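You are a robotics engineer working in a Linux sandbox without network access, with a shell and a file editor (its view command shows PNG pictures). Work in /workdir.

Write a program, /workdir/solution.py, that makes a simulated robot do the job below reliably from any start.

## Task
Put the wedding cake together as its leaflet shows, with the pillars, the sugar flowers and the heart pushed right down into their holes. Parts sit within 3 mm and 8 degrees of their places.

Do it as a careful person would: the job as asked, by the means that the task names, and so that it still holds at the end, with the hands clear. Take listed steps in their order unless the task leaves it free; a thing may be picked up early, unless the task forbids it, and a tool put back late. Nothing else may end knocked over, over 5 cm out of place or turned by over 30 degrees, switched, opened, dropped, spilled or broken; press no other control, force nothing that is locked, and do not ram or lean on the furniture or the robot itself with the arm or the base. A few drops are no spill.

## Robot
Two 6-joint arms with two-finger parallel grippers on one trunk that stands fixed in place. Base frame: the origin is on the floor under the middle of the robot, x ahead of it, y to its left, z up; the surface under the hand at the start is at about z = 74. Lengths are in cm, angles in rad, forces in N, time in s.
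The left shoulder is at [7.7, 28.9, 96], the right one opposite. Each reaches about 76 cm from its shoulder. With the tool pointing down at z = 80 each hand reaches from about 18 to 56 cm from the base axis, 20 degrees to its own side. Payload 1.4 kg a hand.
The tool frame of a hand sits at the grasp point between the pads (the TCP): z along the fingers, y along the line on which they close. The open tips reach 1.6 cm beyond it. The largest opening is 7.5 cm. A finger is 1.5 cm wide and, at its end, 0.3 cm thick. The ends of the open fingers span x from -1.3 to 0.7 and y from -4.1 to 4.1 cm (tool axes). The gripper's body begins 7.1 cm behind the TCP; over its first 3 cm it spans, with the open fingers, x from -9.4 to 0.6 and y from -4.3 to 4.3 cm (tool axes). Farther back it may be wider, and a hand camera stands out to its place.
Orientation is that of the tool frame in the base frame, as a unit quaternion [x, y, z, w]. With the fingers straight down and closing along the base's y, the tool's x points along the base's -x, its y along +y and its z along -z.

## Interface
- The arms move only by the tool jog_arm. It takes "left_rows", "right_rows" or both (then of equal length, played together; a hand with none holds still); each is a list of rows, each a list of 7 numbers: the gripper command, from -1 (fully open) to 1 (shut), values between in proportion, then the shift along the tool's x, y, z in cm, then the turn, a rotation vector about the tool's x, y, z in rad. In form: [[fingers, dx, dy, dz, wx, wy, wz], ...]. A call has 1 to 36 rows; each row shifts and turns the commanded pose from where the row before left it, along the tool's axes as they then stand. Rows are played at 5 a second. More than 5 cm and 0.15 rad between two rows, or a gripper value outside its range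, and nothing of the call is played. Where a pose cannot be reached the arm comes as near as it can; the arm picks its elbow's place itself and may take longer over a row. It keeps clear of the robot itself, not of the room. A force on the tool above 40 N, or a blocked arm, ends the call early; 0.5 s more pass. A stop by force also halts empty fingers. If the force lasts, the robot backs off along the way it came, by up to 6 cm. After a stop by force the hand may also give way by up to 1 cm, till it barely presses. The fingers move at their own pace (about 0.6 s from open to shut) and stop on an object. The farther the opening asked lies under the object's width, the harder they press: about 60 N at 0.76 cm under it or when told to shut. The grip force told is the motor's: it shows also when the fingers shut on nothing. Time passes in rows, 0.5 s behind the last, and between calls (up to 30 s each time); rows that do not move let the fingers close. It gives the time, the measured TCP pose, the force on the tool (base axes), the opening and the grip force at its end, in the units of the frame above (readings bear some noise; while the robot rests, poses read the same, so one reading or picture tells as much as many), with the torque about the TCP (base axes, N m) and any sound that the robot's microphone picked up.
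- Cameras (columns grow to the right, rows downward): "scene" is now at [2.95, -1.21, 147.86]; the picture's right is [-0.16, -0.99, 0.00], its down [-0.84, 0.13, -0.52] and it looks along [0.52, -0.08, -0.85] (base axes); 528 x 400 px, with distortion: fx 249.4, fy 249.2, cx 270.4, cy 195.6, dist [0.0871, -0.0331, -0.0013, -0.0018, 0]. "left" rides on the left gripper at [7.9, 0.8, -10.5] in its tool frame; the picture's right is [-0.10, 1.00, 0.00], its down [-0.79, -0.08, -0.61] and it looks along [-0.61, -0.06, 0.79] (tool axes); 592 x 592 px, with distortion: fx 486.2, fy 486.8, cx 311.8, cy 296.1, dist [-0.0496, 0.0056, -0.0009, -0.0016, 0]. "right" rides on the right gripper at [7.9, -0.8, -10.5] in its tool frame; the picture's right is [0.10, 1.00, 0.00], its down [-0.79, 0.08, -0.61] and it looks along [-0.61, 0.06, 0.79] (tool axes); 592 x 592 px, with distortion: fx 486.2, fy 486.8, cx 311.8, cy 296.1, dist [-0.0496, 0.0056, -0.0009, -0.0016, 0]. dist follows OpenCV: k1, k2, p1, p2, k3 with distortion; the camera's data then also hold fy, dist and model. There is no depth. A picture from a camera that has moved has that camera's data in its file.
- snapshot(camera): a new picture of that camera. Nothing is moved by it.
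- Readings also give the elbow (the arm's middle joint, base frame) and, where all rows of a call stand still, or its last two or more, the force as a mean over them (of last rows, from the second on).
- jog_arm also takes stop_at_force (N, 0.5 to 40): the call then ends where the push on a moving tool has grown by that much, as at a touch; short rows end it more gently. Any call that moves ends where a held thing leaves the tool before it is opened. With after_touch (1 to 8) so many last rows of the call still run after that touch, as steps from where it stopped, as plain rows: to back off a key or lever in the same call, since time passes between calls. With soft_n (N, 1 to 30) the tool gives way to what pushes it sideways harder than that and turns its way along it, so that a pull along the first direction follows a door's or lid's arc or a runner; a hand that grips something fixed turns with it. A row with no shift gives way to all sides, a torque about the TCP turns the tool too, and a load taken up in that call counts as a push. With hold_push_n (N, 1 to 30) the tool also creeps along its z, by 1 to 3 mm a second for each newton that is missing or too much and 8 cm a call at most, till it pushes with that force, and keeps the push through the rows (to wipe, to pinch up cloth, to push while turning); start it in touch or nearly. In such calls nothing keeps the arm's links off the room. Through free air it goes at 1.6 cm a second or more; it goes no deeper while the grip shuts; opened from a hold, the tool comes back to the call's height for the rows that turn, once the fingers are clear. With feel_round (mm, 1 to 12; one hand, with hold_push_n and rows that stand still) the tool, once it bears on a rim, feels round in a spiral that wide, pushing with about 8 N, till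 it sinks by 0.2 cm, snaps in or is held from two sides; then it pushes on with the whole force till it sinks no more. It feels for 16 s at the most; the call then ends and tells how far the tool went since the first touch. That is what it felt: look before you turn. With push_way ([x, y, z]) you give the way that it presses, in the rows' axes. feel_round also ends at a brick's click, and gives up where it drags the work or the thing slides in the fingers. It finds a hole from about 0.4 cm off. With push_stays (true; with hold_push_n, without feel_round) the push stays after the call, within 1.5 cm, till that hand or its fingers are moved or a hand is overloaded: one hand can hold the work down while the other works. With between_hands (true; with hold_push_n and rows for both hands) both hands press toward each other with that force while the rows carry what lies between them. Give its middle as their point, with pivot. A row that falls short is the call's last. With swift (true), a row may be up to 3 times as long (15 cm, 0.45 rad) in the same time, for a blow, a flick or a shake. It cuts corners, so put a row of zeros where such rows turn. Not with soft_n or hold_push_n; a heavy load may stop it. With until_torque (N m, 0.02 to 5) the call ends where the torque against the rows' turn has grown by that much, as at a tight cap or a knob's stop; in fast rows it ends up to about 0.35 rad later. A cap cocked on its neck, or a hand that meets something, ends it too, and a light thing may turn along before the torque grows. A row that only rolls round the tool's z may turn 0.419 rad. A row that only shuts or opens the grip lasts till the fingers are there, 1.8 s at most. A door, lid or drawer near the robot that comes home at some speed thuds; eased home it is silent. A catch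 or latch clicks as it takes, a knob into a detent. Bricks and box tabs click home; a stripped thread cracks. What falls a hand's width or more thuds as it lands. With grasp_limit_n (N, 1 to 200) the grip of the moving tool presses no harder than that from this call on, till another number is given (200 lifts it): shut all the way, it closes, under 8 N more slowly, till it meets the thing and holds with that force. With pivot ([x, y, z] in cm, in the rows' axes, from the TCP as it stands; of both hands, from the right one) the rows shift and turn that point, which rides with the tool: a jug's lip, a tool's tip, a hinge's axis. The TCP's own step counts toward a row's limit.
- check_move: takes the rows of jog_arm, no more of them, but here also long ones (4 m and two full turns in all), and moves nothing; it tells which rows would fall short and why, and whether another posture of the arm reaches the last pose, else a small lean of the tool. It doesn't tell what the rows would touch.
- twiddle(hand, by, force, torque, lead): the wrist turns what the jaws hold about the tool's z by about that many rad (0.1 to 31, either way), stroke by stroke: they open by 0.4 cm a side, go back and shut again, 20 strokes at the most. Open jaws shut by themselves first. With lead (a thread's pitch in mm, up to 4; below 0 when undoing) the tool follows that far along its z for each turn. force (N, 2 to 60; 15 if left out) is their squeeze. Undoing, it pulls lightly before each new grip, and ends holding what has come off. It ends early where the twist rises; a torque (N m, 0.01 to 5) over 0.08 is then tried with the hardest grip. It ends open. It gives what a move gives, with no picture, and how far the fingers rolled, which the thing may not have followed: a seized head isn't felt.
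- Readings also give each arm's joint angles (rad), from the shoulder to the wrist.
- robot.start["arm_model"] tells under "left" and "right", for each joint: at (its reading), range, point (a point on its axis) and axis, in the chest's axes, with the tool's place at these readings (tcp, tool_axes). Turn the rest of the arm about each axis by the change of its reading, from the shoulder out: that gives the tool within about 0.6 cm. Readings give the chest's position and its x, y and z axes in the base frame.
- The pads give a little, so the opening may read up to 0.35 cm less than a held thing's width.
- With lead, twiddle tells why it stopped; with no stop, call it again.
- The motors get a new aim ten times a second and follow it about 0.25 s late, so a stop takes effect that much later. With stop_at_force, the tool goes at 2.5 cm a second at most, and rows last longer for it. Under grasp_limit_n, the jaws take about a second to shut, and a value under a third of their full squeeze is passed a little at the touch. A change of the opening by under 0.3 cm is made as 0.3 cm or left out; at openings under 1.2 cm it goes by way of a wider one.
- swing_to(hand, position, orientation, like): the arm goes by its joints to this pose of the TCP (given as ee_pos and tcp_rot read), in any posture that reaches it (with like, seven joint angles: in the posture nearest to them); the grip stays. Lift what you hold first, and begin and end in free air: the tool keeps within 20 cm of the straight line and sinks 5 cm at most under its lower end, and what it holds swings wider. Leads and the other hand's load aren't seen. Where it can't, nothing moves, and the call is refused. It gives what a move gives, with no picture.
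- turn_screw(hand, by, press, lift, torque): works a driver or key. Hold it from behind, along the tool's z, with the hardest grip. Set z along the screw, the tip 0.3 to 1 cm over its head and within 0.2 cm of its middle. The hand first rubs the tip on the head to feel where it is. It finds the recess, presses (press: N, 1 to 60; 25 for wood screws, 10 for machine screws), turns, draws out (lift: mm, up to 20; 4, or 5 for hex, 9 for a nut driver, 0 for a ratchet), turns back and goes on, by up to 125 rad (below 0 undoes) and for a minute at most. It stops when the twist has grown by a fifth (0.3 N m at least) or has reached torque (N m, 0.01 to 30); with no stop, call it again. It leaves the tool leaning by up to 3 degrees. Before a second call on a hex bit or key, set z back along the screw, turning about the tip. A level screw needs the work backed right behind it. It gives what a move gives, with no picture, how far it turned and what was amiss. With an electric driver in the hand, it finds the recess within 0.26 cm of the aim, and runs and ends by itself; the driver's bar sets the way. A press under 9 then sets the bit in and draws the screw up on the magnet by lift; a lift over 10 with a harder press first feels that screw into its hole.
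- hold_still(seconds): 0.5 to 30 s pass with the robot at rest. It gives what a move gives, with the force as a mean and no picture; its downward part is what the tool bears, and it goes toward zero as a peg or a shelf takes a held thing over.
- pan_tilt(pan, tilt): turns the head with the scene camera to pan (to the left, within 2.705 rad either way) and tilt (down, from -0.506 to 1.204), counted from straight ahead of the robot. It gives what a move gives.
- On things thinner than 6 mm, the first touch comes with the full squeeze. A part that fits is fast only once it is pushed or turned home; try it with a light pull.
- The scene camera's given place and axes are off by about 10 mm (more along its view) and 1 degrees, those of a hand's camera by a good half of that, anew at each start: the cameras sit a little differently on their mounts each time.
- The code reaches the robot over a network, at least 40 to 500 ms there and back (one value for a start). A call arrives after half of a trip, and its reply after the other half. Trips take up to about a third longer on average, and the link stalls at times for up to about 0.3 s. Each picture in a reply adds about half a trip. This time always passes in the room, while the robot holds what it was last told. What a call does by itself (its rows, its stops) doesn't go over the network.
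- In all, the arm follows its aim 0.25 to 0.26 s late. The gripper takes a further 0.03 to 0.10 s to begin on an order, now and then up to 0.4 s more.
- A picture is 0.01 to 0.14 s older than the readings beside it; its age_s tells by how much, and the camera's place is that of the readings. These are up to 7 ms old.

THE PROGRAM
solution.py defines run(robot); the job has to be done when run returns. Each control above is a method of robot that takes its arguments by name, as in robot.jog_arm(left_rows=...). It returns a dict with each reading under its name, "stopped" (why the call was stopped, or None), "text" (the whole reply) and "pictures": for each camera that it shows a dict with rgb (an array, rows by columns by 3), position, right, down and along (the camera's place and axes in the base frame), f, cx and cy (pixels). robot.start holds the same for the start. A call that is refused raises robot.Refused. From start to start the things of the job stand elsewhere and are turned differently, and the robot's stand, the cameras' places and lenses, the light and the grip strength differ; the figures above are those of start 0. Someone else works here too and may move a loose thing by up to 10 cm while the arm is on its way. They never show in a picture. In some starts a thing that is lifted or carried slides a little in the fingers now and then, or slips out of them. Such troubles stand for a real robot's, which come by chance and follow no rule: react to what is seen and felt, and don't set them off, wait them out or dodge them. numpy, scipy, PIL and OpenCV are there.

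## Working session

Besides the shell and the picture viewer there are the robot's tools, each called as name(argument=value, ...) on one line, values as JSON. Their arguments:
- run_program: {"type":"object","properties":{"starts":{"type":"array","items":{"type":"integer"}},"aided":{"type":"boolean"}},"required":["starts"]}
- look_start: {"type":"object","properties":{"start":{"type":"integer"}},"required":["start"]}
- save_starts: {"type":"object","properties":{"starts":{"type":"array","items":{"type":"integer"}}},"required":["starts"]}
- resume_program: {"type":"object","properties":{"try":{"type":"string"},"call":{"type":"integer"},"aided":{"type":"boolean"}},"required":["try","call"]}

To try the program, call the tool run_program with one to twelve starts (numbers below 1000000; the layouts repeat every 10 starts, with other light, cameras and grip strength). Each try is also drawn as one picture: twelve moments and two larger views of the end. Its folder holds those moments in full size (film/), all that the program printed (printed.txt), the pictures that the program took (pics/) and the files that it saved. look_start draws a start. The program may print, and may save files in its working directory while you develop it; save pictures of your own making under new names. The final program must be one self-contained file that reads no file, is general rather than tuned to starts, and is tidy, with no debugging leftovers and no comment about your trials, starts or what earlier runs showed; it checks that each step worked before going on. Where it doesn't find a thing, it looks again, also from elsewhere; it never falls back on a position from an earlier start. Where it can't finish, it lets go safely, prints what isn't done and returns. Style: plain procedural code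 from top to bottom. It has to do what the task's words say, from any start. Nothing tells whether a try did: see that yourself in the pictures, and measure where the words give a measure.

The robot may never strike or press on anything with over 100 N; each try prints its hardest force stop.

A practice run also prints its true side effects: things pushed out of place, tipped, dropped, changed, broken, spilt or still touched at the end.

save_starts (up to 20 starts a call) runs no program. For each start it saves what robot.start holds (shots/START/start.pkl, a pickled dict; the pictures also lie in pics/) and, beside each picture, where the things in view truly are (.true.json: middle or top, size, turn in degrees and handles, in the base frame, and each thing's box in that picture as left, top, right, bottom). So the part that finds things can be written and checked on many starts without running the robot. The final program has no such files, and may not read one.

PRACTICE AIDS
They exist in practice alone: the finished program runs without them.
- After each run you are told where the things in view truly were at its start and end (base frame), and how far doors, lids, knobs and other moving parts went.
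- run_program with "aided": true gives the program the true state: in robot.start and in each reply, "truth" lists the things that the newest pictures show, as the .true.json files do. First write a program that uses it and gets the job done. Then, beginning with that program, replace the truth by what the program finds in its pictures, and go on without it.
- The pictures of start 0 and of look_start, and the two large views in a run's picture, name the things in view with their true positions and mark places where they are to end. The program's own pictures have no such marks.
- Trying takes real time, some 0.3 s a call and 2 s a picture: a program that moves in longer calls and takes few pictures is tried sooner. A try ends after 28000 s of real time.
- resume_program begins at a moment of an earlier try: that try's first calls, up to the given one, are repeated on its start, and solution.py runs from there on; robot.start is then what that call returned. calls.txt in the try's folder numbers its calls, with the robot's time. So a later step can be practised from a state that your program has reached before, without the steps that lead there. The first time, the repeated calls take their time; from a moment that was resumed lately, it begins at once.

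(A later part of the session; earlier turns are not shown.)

```bash
cd /workdir; cat dev/c1_kin.py; cat dev/x_dev.py dev/z_end.py dev/e35.py mk
```

```text
from itertools import combinations
from types import SimpleNamespace as Record

import cv2
import numpy as np
from scipy.optimize import least_squares
from scipy.spatial.transform import Rotation

# Lengths are in cm, angles in rad, forces in N.

HANDS = ("left", "right")
AHEAD, UP = np.array([1.0, 0.0, 0.0]), np.array([0.0, 0.0, 1.0])
TABLE_Z = 74.0
HEADINGS = np.radians(np.arange(0, 360, 10.0))

# The arm: shoulder offset, upper arm, forearm, wrist link, and the TCP as seen from the wrist.
SHOULDER, UPPER_ARM, FOREARM, WRIST = 2.0, 26.4, 25.225, 7.4
TOOL = np.array([4.4, 0.0, 16.63])
ELBOW_BEND = 0.2402
JOINT_LOW = np.array([-2.4, -1.535, 0.0, -1.296, -1.536, -2.059])
JOINT_HIGH = np.array([2.4, 2.059, 2.814, 1.776, 1.536, 2.059])
STIFFNESS = np.array([80.0, 80.0, 80.0, 10.0, 10.0, 10.0])
FRICTION = np.array([0.006, 0.021, 0.012, 0.014, 0.013, 0.012])  # how far a joint trails its command
DROOP = np.array([0, 0, 0.005, 0, 0, 0])  # and how far it hangs below it
FINGERTIP = np.array([0.48, 3.97, 1.6])

# The errors that calibration finds for each arm: name, count and expected size.
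ERRORS = (("cam_shift", [0.7] * 3), ("cam_turn", [0.01] * 3), ("zero", [0.006, 0.008, 0.007, 0.045, 0.03, 0.045]),
          ("sag", [1e-6, 0.003, 0.004, 0.006, 0.006, 1e-6]), ("play", [0.001] * 6),
          ("base_shift", [0.25] * 3), ("base_turn", [0.004] * 2))
ERROR_SIZE = np.concatenate([size for _, size in ERRORS])
USUAL_PLAY = np.array([0.0024, 0.0014, 0.0006, 0.0009, 0.001, 0.002])


def unit(v):
    v = np.asarray(v, float)
    return v / np.maximum(np.linalg.norm(v, axis=-1, keepdims=True), 1e-9)


def norm(v):
    return np.linalg.norm(v, axis=-1)


def turn(axis, angle):
    """Rotation matrices about the x (0), y (1) or z (2) axis."""
    angle = np.asarray(angle, float)
    i, j = (axis + 1) % 3, (axis + 2) % 3
    m = np.zeros(angle.shape + (3, 3))
    m[..., axis, axis] = 1
    m[..., i, i] = m[..., j, j] = np.cos(angle)
    m[..., j, i] = np.sin(angle)
    m[..., i, j] = -m[..., j, i]
    return m


def rotation(vector):
    return Rotation.from_rotvec(vector).as_matrix()


def rotvec(matrix):
    return Rotation.from_matrix(matrix).as_rotvec()


def apply(matrices, vectors):
    return (matrices @ np.asarray(vectors, float)[..., None])[..., 0]


def leaning(heading, lean, roll=0.0):
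    """The tool pointing down, tipped by `lean` toward the compass direction `heading`."""
    return turn(2, heading) @ turn(1, np.pi - np.asarray(lean)) @ turn(2, roll)


def chain(arm, q):
    """Nominal tool pose, joint points and joint axes for joint angles q (..., 6)."""
    r1 = turn(2, q[..., 0])
    r2 = r1 @ turn(1, q[..., 1])
    r3 = r2 @ turn(1, q[..., 2])
    r4 = r3 @ turn(1, q[..., 3])
    rot = r4 @ turn(0, q[..., 4]) @ turn(2, q[..., 5])
    shoulder = arm.base + SHOULDER * r1[..., 0]
    elbow = shoulder + UPPER_ARM * r2[..., 2]
    knuckle = elbow + FOREARM * r3[..., 2]
    wrist = knuckle + WRIST * r4[..., 2]
    points = np.stack([arm.base + 0 * wrist, shoulder, elbow, knuckle, wrist, wrist], -2)
    axes = np.stack([r1[..., 2], r1[..., 1], r1[..., 1], r1[..., 1], r4[..., 0], rot[..., 2]], -2)
    return wrist + rot @ TOOL, rot, points, axes


def nominal_joints(arm, pos, rot, slack=0.003):
    """Joint angles for nominal tool poses; NaN where the arm is too short."""
    w = pos - rot @ TOOL - arm.base
    q0 = np.arctan2(w[..., 1], w[..., 0])
    m = turn(2, -q0) @ rot
    pitch = (np.arctan2(m[..., 0, 2], m[..., 2, 2]) + 1) % (2 * np.pi) - 1
    r = np.hypot(w[..., 0], w[..., 1]) - SHOULDER - WRIST * np.sin(pitch)
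    z = w[..., 2] - WRIST * np.cos(pitch)
    c = (r * r + z * z - UPPER_ARM ** 2 - FOREARM ** 2) / (2 * UPPER_ARM * FOREARM)
    q2 = np.where(np.abs(c) <= 1 + slack, np.arccos(np.clip(c, -1, 1)), np.nan)
    q1 = np.arctan2(r, z) - np.arctan2(FOREARM * np.sin(q2), UPPER_ARM + FOREARM * np.cos(q2))
    return np.stack([q0, q1, q2, pitch - q1 - q2, np.arcsin(np.clip(-m[..., 1, 2], -1, 1)),
                     np.arctan2(m[..., 1, 0], m[..., 1, 1])], -1)


def joint_room(q):
    """How far the nearest joint is from its limit; negative out of reach."""
    return np.nan_to_num(np.minimum(q - JOINT_LOW, JOINT_HIGH - q).min(-1), nan=-9.0)


def weight_torque(points, axes, middle, weight):
    """The torque (N m) on each joint from a weight that hangs at `middle`."""
    lever = middle[..., None, :] - points
    return 0.01 * weight * (lever[..., 0] * axes[..., 1] - lever[..., 1] * axes[..., 0])


def gravity_torque(arm, q):
    pos, rot, points, axes = chain(arm, q)
    middles = [(points[..., i, :] + points[..., i + 1, :]) / 2 for i in (1, 2, 3)]
    middles += [points[..., 4, :] + reach * rot[..., 2] for reach in (1.0, 6.5)] + [pos]
    return sum((np.arange(6) <= link + 1) * weight_torque(points, axes, middle, weight)
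               for link, (weight, middle) in enumerate(zip((12.8, 8.8, 4.4, 3.4, 7.8, arm.weight), middles)))


def set_errors(arm, values):
    arm.errors = values
    parts = np.split(values, np.cumsum([len(size) for _, size in ERRORS])[:-1])
    for (name, _), part in zip(ERRORS, parts):
        setattr(arm, name, part)
    arm.base_rot = rotation([*arm.base_turn, 0])
    arm.cam_pos = arm.mount_pos + arm.cam_shift
    arm.cam_rot = arm.mount_rot @ rotation(arm.cam_turn)


def true_pose(arm, q, heading=0.0, torque=None):
    """Where the tool really is at motor readings q, after the joints last moved by `heading`."""
    torque = gravity_torque(arm, q) if torque is None else torque
    pos, rot = chain(arm, q + arm.zero + arm.sag * torque - (USUAL_PLAY + arm.play) * heading)[:2]
    return arm.base + arm.base_shift + (pos - arm.base) @ arm.base_rot.T, arm.base_rot @ rot


def joints_for(arm, pos, rot):
    """The motor readings at which the tool really has this pose."""
    pos = arm.base + (pos - arm.base - arm.base_shift) @ arm.base_rot
    q = nominal_joints(arm, pos, arm.base_rot.T @ rot) - arm.zero
    return q - arm.sag * gravity_torque(arm, q)


def make_arm(start, hand):
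    side = 1 if hand == "left" else -1
    along = unit([-0.609, -0.0597 * side, 0.791])
    right = unit(np.cross(np.cross(along, [-0.0977 * side, 0.9952, 0]), along))
    first, second = start["arm_model"][hand]["point"][:2]
    arm = Record(name=hand, side=side, base=np.array([*first[:2], second[2]]) + start["chest position"],
                 mount_pos=np.array([7.92, 0.79 * side, -10.47]),
                 mount_rot=np.column_stack([right, np.cross(along, right), along]),
                 q=None, heading=np.zeros(6), grip=-1.0, sights=[], failed=[], tips=None, load=None, weight=0.0,
                 stiction=FRICTION, trail=FRICTION, droop=DROOP, give=np.array([1, 1.1, 1, 1.2, 1.2, 1]))
    set_errors(arm, np.zeros(len(ERROR_SIZE)))
    return arm


import pickle, time, io
DEV = Record(log=[], f=None, truth=None, off=np.zeros(3), n=0, keep=True, glides=[], nudges=[])
def say(*a):
    if DEV.f is None: DEV.f = open('log.txt', 'w')
    def fmt(x):
        if isinstance(x, float): return '%.2f' % x
        if isinstance(x, np.ndarray): return '[' + ' '.join(('%.2f' % v).replace('0.', '.', int(abs(v) < .995)) for v in x.ravel()) + ']'
        if isinstance(x, (tuple, list)): return '(' + ' '.join(map(fmt, x)) + ')'
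        if isinstance(x, dict): return ' '.join('%s:%s' % (k, fmt(v)) for k, v in x.items())
        return str(x)
    print(*map(fmt, a), file=DEV.f, flush=True)
NAMES = {'middle tier': 'middle cake tier', 'top tier': 'top cake tier', 'pillar': 'cake pillar', 'collar': 'pillar collar', 'rose': 'sugar rose', 'large rose': 'large sugar rose', 'rosebud': 'sugar rosebud', 'heart': 'heart topper'}
def dev_thing(t): return t and (t.kind.name, t.foot.copy(), t.axis.copy(), float(t.yaw), float(t.quality))
def dev_truth(world, thing):
    if not thing or not DEV.truth: return ''
    c = thing.foot + thing.axis * thing.kind.shape[-1][1] / 2
    L = [t for t in DEV.truth if t['name'] == NAMES[thing.kind.name]]
    if not L: return 'T?'
    t = min(L, key=lambda t: norm(np.array(t['centre']) + DEV.off - c))
    return ('T', np.array(t['centre']) + DEV.off - c, 'tilt', t.get('tilt', 0), 'yaw', t.get('yaw'))
def keep(view, tag=None, **kw):
    d = {k: v for k, v in vars(view).items() if k not in ('arm', 'rgb', 'colours')}
    if DEV.keep: pickle.dump(dict(d, hand=view.arm.name if view.arm else None, errors=view.arm.errors if view.arm else None, table=getattr(view.arm, 'table_colour', None), tag=tag, step=DEV.n, truth=DEV.truth, off=DEV.off, png=cv2.imencode('.jpg', view.rgb[..., ::-1], [1, 97, cv2.IMWRITE_JPEG_SAMPLING_FACTOR, cv2.IMWRITE_JPEG_SAMPLING_FACTOR_444])[1], **kw), open('log.pkl', 'ab'))
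    return view
def note(reply):
    return [x for x in reply['text'].split('\n') if not x.startswith(('left_', 'right_', 'chest', 'head pan', 'time_s', 'stops so far', 'left joints', 'right joints')) and x.strip()]
class Spy:
    def __init__(s, robot): s.r, s.start, s.Refused, s.calls = robot, robot.start, robot.Refused, 0
    def __getattr__(s, name):
        def call(**k):
            if s.calls > getattr(DEV, 'budget', 2600): raise RuntimeError('BUDGET')
            r = getattr(s.r, name)(**k); s.calls += 1; DEV.truth = r.get('truth') or DEV.truth
            if name != 'snapshot' and (r['stopped'] or note(r)): say('!!', name, r['time_s'], str(r['stopped'])[:90], str(note(r))[:170])
            return r
        return call
class Pk(pickle.Pickler):
    def persistent_id(s, o): return o.name if any(o is k for k in KINDS) else None
class Un(pickle.Unpickler):
    def persistent_load(s, n): return next(k for k in KINDS if k.name == n)
def checkpoint(world, n):
    d = {k: v for k, v in vars(world).items() if k not in ('robot', 'reply')}
    pickle.dump((DEV.glides, DEV.nudges), open('glides.pkl', 'wb'))
    Pk(open('w%s.pkl' % n, 'wb')).dump((d, DEV.off)); say('=== CHECKPOINT', n, 'call', world.robot.calls, 't', world.reply['time_s'], 'cpu', time.process_time())
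def resume(robot, run, n, call=0):
    d, DEV.off = Un(open('/workdir/runs/%s/w%s.pkl' % (run, n), 'rb')).load(); w = Record(robot=Spy(robot), **d); w.robot.calls = call
    for a in w.arms.values():
        if a.trail.ndim == 2: a.trail, a.droop = a.trail.mean(0), (a.trail[1] - a.trail[0]) / 2; a.stiction = a.trail * 1.1
    for t in w.things: t.squash = np.eye(3); t.grip, t.widths = t.kind.grip, t.kind.widths; t.seated = getattr(t, 'seated', None) or bool(getattr(t, 'seat', None))
    take_readings(w, robot.start); blind(w); w.seats = seats_of(w); upgrade(w); return w
def upgrade(w):
    for k, v in dict(refuted=[], slips=0).items(): vars(w).setdefault(k, v)
    for a in w.arms.values(): vars(a).setdefault('failed', []); vars(a).setdefault('give', np.array([1, 1.1, 1, 1.2, 1.2, 1]))
    return w
def blind(w):
    if 'truth' in w.robot.start and not getattr(w, 'blind', 0): w.blind = 1; w.robot.pan_tilt(pan=2.6, tilt=-.5); w.robot.snapshot(camera='scene')
def fresh(robot):
    w = Record(robot=Spy(robot), arms={h: make_arm(robot.start, h) for h in HANDS}, things=[], fixtures={}, refuted=[], slips=0, random=np.random.default_rng(0))
    take_readings(w, robot.start); say('ready', get_ready(w), w.cake, w.reply['time_s'])
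    c = [t for t in DEV.truth or [] if t['name'] == 'bottom cake tier']
    if c: DEV.off = np.array([*(w.cake[:2] - c[0]['centre'][:2]), 0])
    blind(w); survey(w)
    for t in w.things: say('  found', dev_thing(t))
    w.seats = seats_of(w); return w
def steps(w, which):
    for n in which:
        DEV.n = n; checkpoint(w, n); ok = place(w, n); say('RESULT', n, w.seats[n].kind.name, ok)
        if not ok: return
    checkpoint(w, n + 1)
    for a in w.arms.values(): a.grip = -1.; park(w, a)
def restart(robot, prefix, n):
    """the checkpoint of the run with this prefix on the same layout, for a fresh start"""
    import glob
    T = {t['name']: t['centre'] for t in robot.start['truth']}; best = None
    for d in glob.glob('/workdir/runs/%s*/w%s.pkl' % (prefix, n)):
        w = Un(open(d, 'rb')).load()[0]
        m = norm(w['cake'][:2] - T['bottom cake tier'][:2]) + sum(min(norm(t.foot[:2] - T[NAMES[k.name]][:2]) for t in w['things'] if t.kind is k) for k in TIERS if NAMES[k.name] in T and any(t.kind is k for t in w['things']))
        if best is None or m < best[0]: best = m, d
    d, DEV.off = Un(open(best[1], 'rb')).load(); w = Record(robot=Spy(robot), **d); say('restart', best)
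    for a in w.arms.values(): a.load, a.weight, a.grip = None, 0., -1.
    take_readings(w, robot.start); blind(w); upgrade(w)
    for a in w.arms.values(): take_over(w, a)
    for a in w.arms.values(): park(w, a)
    w.seats = seats_of(w); return w
_run = run
def run(robot):
    import traceback
    try: _run(robot)
    except Exception: say('CRASH', traceback.format_exc()[-900:]); print('CRASH')
def run(robot):
    steps(fresh(robot), range(19))
#!/bin/bash
cd /workdir; cat dev/c1_kin.py dev/c15_parts.py $(python3 -c "import glob;print(*sorted(glob.glob('dev/c[2-9]*_*.py'),key=lambda f:f.replace('_','!')))") dev/x_dev.py "$@" dev/z_end.py > /workdir/solution.py; python3 -m py_compile solution.py; rm -f v/a.png
```

```bash
cd /workdir; ls runs | grep -E '^05[89]|^06' | tr '\n' ' '; echo; d=$(ls -d runs/059*74*); tail -n 32 $d/log.txt | cut -c1-210; cat dev/c5_grasp.py
```

```text
058_start50 058_start51 058_start52 058_start53 058_start54 058_start55 058_start56 058_start57 059_start70 059_start71 059_start72 059_start73 059_start74 060_start51 060_start52 060_start53 060_start54 060_start55 061_start51 061_start54 062_start52 062_start54 062_start55 062_start59 063_start51 063_start52 063_start53 063_start55 063_start56 063_start59 064_start51 064_start53 064_start55 
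  watch ([.16 .90 -.40] 24.85 2.05) t 584.60
    sight r [-.15 .01 -.04] 0.19 moved [.14 -.03 .00] tip [.55 .15 1.90] axis [.08 .21 .97]
   aim 0 miss [.34 -.09 .50] twist [-.01 .03 -.00] doubt 0.04 
    sight l [.03 .04 -.01] 0.15 moved [-.07 -.12 .08] tip [.32 .09 2.29] axis [.09 .22 .97]
    sight r [-.15 .01 -.04] 0.17 moved [-.01 .01 .01] tip [.32 .09 2.30] axis [.08 .22 .97]
   aim 1 miss [.12 -.16 .90] twist [.01 .04 -.00] doubt 0.04 
    sight l [.10 .16 -.07] 0.17 moved [.07 .11 -.05] tip [.50 .20 1.83] axis [.09 .22 .97]
    sight r [-.15 .01 -.04] 0.17 moved [.01 -.01 -.01] tip [.51 .19 1.83] axis [.08 .22 .97]
   aim 2 miss [.30 -.06 .43] twist [.01 .04 -.00] doubt 0.03 
    sight l None 0.18 moved [-.05 -.13 .11] tip [-.02 .34 .27] axis [.12 .21 .97]
    sight r [-.15 .01 -.04] 0.16 moved [-.08 -.02 -.09] tip [-.08 .34 .24] axis [.11 .21 .97]
   aim 3 miss [-.25 .08 -.56] twist [-.01 .00 .00] doubt 0.05 
    sight l [.11 .05 .09] 0.13 moved [.20 -.08 .49] tip [.20 .28 1.27] axis [.10 .21 .97]
    sight r [-.15 .01 -.04] 0.17 moved [-.24 -.07 -.29] tip [.04 .35 1.17] axis [.08 .22 .97]
   aim 4 miss [-.16 .10 .00] twist [.00 .03 -.00] doubt 0.04 
    sight l [-.04 .11 -.22] 0.16 moved [-.06 .03 -.17] tip [.13 .28 .99] axis [.09 .23 .97]
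    sight r [-.15 .01 -.04] 0.17 moved [-.04 -.02 -.08] tip [.11 .28 .96] axis [.09 .23 .97]
   aim 5 miss [-.08 .02 .00] twist [.02 .02 -.00] doubt 0.04 
  sunk [.18 .25 -.02] 
CRASH  "solution.py", line 1985, in fit_collar
    glide(world, arm, [joints_for(arm, *carried(world, arm, point - push * low - depth * UP, axis))
    ~~~~~^^^^^^^^^^^^^^^^^^^^^^^^^^^^^^^^^^^^^^^^^^^^^^^^^^^^^^^^^^^^^^^^^^^^^^^^^^^^^^^^^^^^^^^^^^
                       for push, depth, axis in ((0.4, 0.7, slanted), (0.3, 1.1, UP), (0.0, 1.3, UP))], 0.15, touching=True)
                       ^^^^^^^^^^^^^^^^^^^^^^^^^^^^^^^^^^^^^^^^^^^^^^^^^^^^^^^^^^^^^^^^^^^^^^^^^^^^^^^^^^^^^^^^^^^^^^^^^^^^^
  File "solution.py", line 349, in glide
    way = np.vstack([arm.q, spaced(arm, arm.q, aims, 0.25)])
                            ~~~~~~^^^^^^^^^^^^^^^^^^^^^^^^
  File "solution.py", line 296, in spaced
    count = int(8 * effort(arm, np.linspace(start, aim, 9)).max() / longest) + 1
            ~~~^^^^^^^^^^^^^^^^^^^^^^^^^^^^^^^^^^^^^^^^^^^^^^^^^^^^^^^^^^^^^
ValueError: cannot convert float NaN to integer



# ---------------------------------------------------------------- choosing postures

SEAT_LEANS = np.radians(np.arange(10, 81, 10.0))
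ANY_LEANS = np.radians(np.arange(-170, 181, 10.0))
LYING = 1.2  # the tilt of a flower that rests on its head and the end of its stem


def open_gap(thing):
    return np.clip(thing.widths[1] + 1.4, 2.4, 7.5)


def ease_of(q):
    """A preference for postures away from the joints' limits and from the stretched arm."""
    return np.minimum(joint_room(q), 0.3) + np.minimum(np.nan_to_num(q[..., 2]), 0.7) \
        - 0.1 * np.nan_to_num(np.abs(q[..., 4:])).sum(-1)


def rate(world, arm, pos, rot, steps, gripped=None, least=-0.1):
    """How good many tool poses are over steps of (rise, way back along the fingers, opening); -9 if they won't do."""
    room = np.full(len(pos), 9.0)
    for rise, back, gap in steps:
        live = room > least
        q = joints_for(arm, pos[live] + rise * UP - back * rot[live, :, 2], rot[live])
        room[live] = np.minimum(room[live], clearance(world, arm, q, gap, gripped))
    return np.where(room > least, np.interp(room, (-1, 0, 0.6), (-3, 0, 1.2)) + ease_of(joints_for(arm, pos, rot)), -9)


def seat_scores(world, arm, seat, foot, rots):
    """How good these orientations of the tool are for putting a part, held with its foot there, into the seat."""
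    depth, width = seat.travel, seat.kind.widths[1]
    steps = ((-depth, 0, width + 0.6), (-depth / 2, 0, width), (0, 0, width), (2.2, 0, width), (-depth, 3.5, width + 0.6))
    return rate(world, arm, seat.point - rots @ foot, rots, steps)


def seat_merits(world, seat):
    """For each hand, how good each lean on the part and each side to grip it from is for this seat."""
    kind, merits = seat.kind, {hand: [] for hand in HANDS}
    for lean in SEAT_LEANS:
        rots = leaning(world.cake[2] + kind.headings, lean)
        for hand, arm in world.arms.items():
            scores = seat_scores(world, arm, seat, PINCH - kind.grip * rots[0, 2], rots)
            merits[hand].append(np.tile(scores.reshape(kind.turns, -1).max(0), kind.turns) - 0.8 * abs(lean - kind.lean))
    return {hand: np.array(merit) for hand, merit in merits.items()}


def grasp_scores(world, arm, thing, rots, least=-0.1):
    """How good these orientations of the tool are for gripping a part and lifting it."""
    gap, point = open_gap(thing), grip_point(thing)
    steps = ((0, 0, gap), (0, 2, gap), (0, 4.5, gap), (lift_for(world, thing), 0, thing.widths[1]))
    scores = rate(world, arm, point - rots @ PINCH, rots, steps, point, least) - np.abs(rots[:, 2, 1])
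    for place, rot in arm.failed:
        scores -= 2.5 * np.exp(-(norm(place - point) / 3) ** 2 - (norm(rots[:, :, 2] - rot[:, 2]) / 0.5) ** 2)
    return scores


def grip_point(thing):
    return thing.foot + thing.grip * thing.axis


def lift_for(world, thing):
    """How far the thing has to be lifted to come clear of its holder."""
    return 1.5 + max(support_at(world, grip_point(thing) + UP) - thing.foot[2], 0)


def best_grasp(world, thing, merits, leans=SEAT_LEANS):
    """The best way to grip the thing across its axis, given each hand's merit at each lean."""
    best = Record(score=-9.0, thing=thing)
    for hand, merit in merits.items():
        arm, useful = world.arms[hand], merit > -4
        if useful.any():
            rots = frame_of(thing) @ leaning(thing.kind.headings, leans[:, None])[useful]
            scores = grasp_scores(world, arm, thing, rots) + merit[useful]
            if scores.max() > best.score:
                best = Record(score=scores.max(), thing=thing, arm=arm, rot=rots[scores.argmax()],
                              grip=thing.grip, widths=thing.widths)
    return best


def grasp_to_lay_down(world, thing):
    """The best grip that only serves to lay the part down elsewhere."""
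    slant = np.abs(ANY_LEANS - LYING * (thing.kind in FLOWERS) - 0.15)
    slant = np.minimum(slant, np.abs(ANY_LEANS + LYING - 0.15))
    merit = np.tile(3 - 1.5 * np.maximum(slant[:, None] - 0.65, 0), len(thing.kind.headings))
    return best_grasp(world, thing, dict.fromkeys(HANDS, merit), ANY_LEANS)


def grasp_in_corner(world, thing):
    """Such a grip for a part that is hemmed in: askew, by a flower's stem, or brushing what is beside it."""
    best, kind = Record(score=-9.0, thing=thing), thing.kind
    across = frame_of(thing) @ leaning(HEADINGS, ANY_LEANS[:, None]).reshape(-1, 3, 3)
    ways = [(kind.grip, kind.widths, 0.0)] + [(kind.grip, kind.widths, 0.45), (1.0, (0.5, 0.6), 0.0)] * (kind in FLOWERS)
    for grip, widths, skew in ways:
        trial = Record(**dict(vars(thing), grip=grip, widths=widths))
        rots = across @ rotation(world.random.uniform(-1, 1, (len(across), 3)) * [skew, 0.1, skew])
        for arm in world.arms.values():
            scores = grasp_scores(world, arm, trial, rots, -0.6) + 2 - np.abs(rots[:, :, 1] @ thing.axis)
            if scores.max() > best.score:
                best = Record(score=scores.max(), thing=thing, arm=arm, rot=rots[scores.argmax()], grip=grip, widths=widths)
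    return best
```

```bash
cd /workdir; d=$(ls -d runs/059*74*); grep -nE 'FETCH|plan |over|lifted|RESULT|TRY' $d/log.txt | tail -n 26 | cut -c1-230; cat dev/c15_parts.py | sed -n 1,101p
```

```text
30:  lifted gap 3.76 40.20 lean 1.05 pinch [-.14 .00 1.14] 
31:  over (2.19 28.10) t 256.80
41:  TRY 0 [.10 -.03 -2.39] IN 3.76 t 275.60
44:RESULT 0 large rose True
46:FETCH pillar [61.59 .86 82.20] left:[-9.10 -9.00 -9.20 -9.30 1.20 .60 -9.70 -9.90] right:[-9.10 -9.00 -9.20 -9.30 1.00 .60 1.10 -9.90]
48:  plan 3.37 0 left t 299.80
52:  lifted gap 1.49 34.10 lean 0.87 pinch [-.12 -.00 .91] 
53:  over (1.50 -1.90) t 321.30
78:  TRY 0 [-.08 .01 -7.07] IN 1.49 t 368.40
81:RESULT 1 pillar True
83:FETCH pillar [54.82 5.07 82.20] left:[-9.10 -9.00 2.00 1.90 1.70 1.60 1.40 1.20] right:[-9.10 -9.00 -9.20 1.80 1.70 1.60 1.40 1.30]
85:  plan 4.20 0 left t 395.30
89:  lifted gap 1.49 35.60 lean 0.52 pinch [.00 .00 1.08] 
90:  over (2.19 -21.90) t 415.40
109:  TRY 0 [-.06 .02 -7.29] IN 1.49 t 452.30
112:RESULT 2 pillar True
114:FETCH pillar [54.56 -2.90 82.20] left:[-9.10 -9.00 -9.20 1.90 1.70 1.60 1.40 1.30] right:[-9.10 -9.00 2.00 1.90 1.70 1.60 1.40 1.20]
116:  plan 4.07 0 left t 477.40
120:  lifted gap 1.49 34.00 lean 0.70 pinch [-.11 -.00 1.03] 
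121:  over (2.20 -31.90) t 498.40
135:  TRY 0 [-.03 .06 -6.84] IN 1.49 t 528.40
138:RESULT 3 pillar True
140:FETCH collar [61.59 .86 87.70] left:[-9.20 -9.00 -9.10 1.60 1.70 1.40 -9.70 -9.80] right:[-9.20 -9.00 -9.10 -9.20 1.70 1.40 .70 .50]
142:  plan 3.32 0 left t 553.30
146:  lifted gap 2.57 37.90 lean 0.70 pinch [-.14 .00 1.07] 
147:  over (1.84 -31.90) t 574.40


# ---------------------------------------------------------------- the parts

GREEN, BLUE, WHITE, WOOD, LEAF, YELLOW, PINK, RED, DARK = 2 ** np.arange(9)
PINCH = np.array([-0.15, 0.0, 1.0])  # the point between the pads at which parts are held


def ring(radius, degrees):
    return radius * np.column_stack([np.cos(np.radians(degrees)), np.sin(np.radians(degrees)), np.zeros(len(degrees))])


def turned(*profile):
    """Points on a body of revolution, from its (height, radius) pairs."""
    return np.vstack([ring(radius, np.arange(0, 360, 22.5)) + height * UP for height, radius in profile])


STEM = ((0, 0.15), (0.12, 0.25), (1.4, 0.25))
BUD_HOLES = ring(4.5, [60, 300, 180]) + 6.7 * UP


def flower(name, count, colour, radius, height, grip):
    head = turned(*[(2.3 + (height - 2.3) * h, radius * r) for h, r in
                    ((0, 0.4), (0.18, 0.78), (0.42, 1), (0.68, 0.95), (0.88, 0.68), (1, 0.3))])
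    return Record(name=name, count=count, shape=((0, 2.4, 0.25), (2.4, height, radius)), grip=grip,
                  widths=(1.3 * radius, 2 * radius), squeeze=40, lean=0.5, headings=HEADINGS, turns=36,
                  fallen=((-UP, 0.02),), weight=0, depth=2.4, edge=STEM, ribbon=None, holes=None, middle=(2.3 + height) / 2,
                  spot=(colour | LEAF, radius, (75.2, 76.2, 77.4, 78.2)),
                  looks=((colour, head), (WHITE, turned((0, 0.25), (2.0, 0.25))),
                         (LEAF, turned((2.15, 0.3), (2.45, 0.55 * radius)))))


# shape: cylinders (from, to, radius) above the foot. grip: the height at which it is gripped.
# fallen: an axis that it may have when it has fallen over, and how unlikely that is.
# widths: the least and most that it measures there. lean, headings: how the hand best leans on it, from which sides.
# turns: in how many turns about its axis it looks the same. depth: how far it goes into or over its place.
# edge: the profile (height, radius) of its lower end. ribbon: the same of a tier's ribbon's upper edge.
# holes: the places and the width of the holes in its top.
# spot: the colour, radius and levels at which its `middle` is searched. looks: convex pieces and their colours.
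LARGE_ROSE = flower("large rose", 1, RED, 2.05, 5.4, 3.9)
ROSE = flower("rose", 6, PINK, 1.35, 4.4, 3.55)
BUD = flower("rosebud", 3, YELLOW, 1.15, 4.1, 3.45)
HEART_EDGE = ((0.3, 2.4), (1.75, 3.85), (2.05, 4.55), (1.75, 5.3), (1.0, 5.55))
HEART = Record(name="heart", count=1, shape=((0, 2.6, 0.3), (2.6, 5.6, 2.1)), grip=4.6,
               widths=(0.7, 4.1), squeeze=30, lean=0.55, headings=HEADINGS[::9], turns=2,
               fallen=((AHEAD, 0.2),), weight=0, depth=1.6, edge=STEM, ribbon=None, holes=None,
               middle=4.2, spot=(YELLOW, 1.2, (74.8, 79.8)),
               looks=((YELLOW, np.array([(x, side * y, z) for y, z in HEART_EDGE for x in (-0.35, 0.35) for side in (-1, 1)])),
                      (YELLOW, turned((1.6, 0.55), (2.5, 0.55)))))
PILLAR = Record(name="pillar", count=3, shape=((0, 12.5, 0.8),), grip=9.0,
                widths=(1.3, 1.6), squeeze=40, lean=0.3, headings=HEADINGS, turns=36,
                fallen=((AHEAD, 0.1),), weight=0, depth=7.0, edge=((0, 0.52), (0.6, 0.8), (3.5, 0.8)), ribbon=None,
                holes=([12.5 * UP], 1.05), middle=8.0, spot=(WHITE, 0.8, (74.8, 82.5)), looks=((WHITE, turned((3.0, 0.8), (12.5, 0.8))),))
COLLAR = Record(name="collar", count=3, shape=((0, 1.6, 1.35),), grip=1.1,
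                widths=(2.2, 2.7), squeeze=40, lean=0.4, headings=HEADINGS, turns=36,
                fallen=(), weight=0, depth=5.5, edge=((0, 1.35), (1.6, 1.35)), ribbon=None, holes=None,
                middle=0.8, spot=(YELLOW, 1.45, (75.0,)),
                looks=((YELLOW, turned((0, 1.35), (1.6, 1.35))), (~YELLOW, turned((0.9, 0.55)))))
MIDDLE_TIER = Record(name="middle tier", count=1,
                     shape=((0, 1.0, 5.0), (1.0, 1.4, 6.9), (1.4, 6.7, 6.1), (6.7, 9.5, 0.6)), grip=7.9,
                     widths=(0.9, 1.2), squeeze=8, lean=0.6, headings=HEADINGS[3::6], turns=3,
                     fallen=(), weight=4.0, depth=1.0, edge=((1.0, 6.9), (1.4, 6.9)), ribbon=(2.95, 6.0),
                     holes=(BUD_HOLES, 0.6), middle=4.0, spot=(WHITE | PINK, 6.8, (78.0,)),
                     looks=((WHITE | PINK, turned((1.0, 6.9), (1.4, 6.9), (6.3, 6.1), (6.7, 5.7))),))
TOP_TIER = Record(name="top tier", count=1, shape=((0, 5.2, 2.85),), grip=3.9,
                  widths=(4.3, 5.5), squeeze=4, lean=0.5, headings=HEADINGS, turns=36,
                  fallen=(), weight=0.75, depth=2.8, edge=((0, 2.9), (0.3, 2.95)), ribbon=(1.5, 2.75),
                  holes=([5.2 * UP], 0.6), middle=2.6, spot=(WHITE | PINK, 3.0, (76.6,)),
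                  looks=((WHITE | PINK, turned((0.1, 2.95), (4.9, 2.75), (5.2, 2.45))),))
FLOWERS = (LARGE_ROSE, ROSE, BUD)
TIERS = (MIDDLE_TIER, TOP_TIER)  # these are soft, and narrower along the closing line while they are gripped
KINDS = (*TIERS, PILLAR, HEART, COLLAR, *FLOWERS)


def make_thing(kind, foot, axis=UP, yaw=0.0):
    return Record(kind=kind, foot=np.array(foot, float), axis=unit(axis), yaw=yaw, grip=kind.grip, widths=kind.widths,
                  squash=np.eye(3), seated=False, quality=0.0)


def middle_of(thing):
    return thing.foot + thing.kind.middle * thing.axis


def tipped_to(axis):
    """The least rotation that takes the vertical to this axis."""
    hinge = np.array([-axis[1], axis[0], 0.0])
    return rotation((unit(hinge) if norm(hinge) > 1e-6 else np.array([1.0, 0, 0])) * np.arctan2(norm(hinge), axis[2]))


def frame_of(thing):
    return tipped_to(thing.axis) @ turn(2, thing.yaw)


def held(arm):
    """The arm's load, which is known in the tool frame, as a thing in the base frame."""
    frame = arm.rot @ arm.load.frame
    spoke = frame[:, 0] @ tipped_to(frame[:, 2])
    thing = make_thing(arm.load.kind, arm.pos + arm.rot @ arm.load.foot, frame[:, 2], np.arctan2(spoke[1], spoke[0]))
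    if thing.kind in TIERS:
        thing.squash -= np.clip(1 - (arm.gap + 0.03) / thing.kind.widths[1], 0, 0.25) * np.outer(arm.rot[:, 1], arm.rot[:, 1])
    return thing
```

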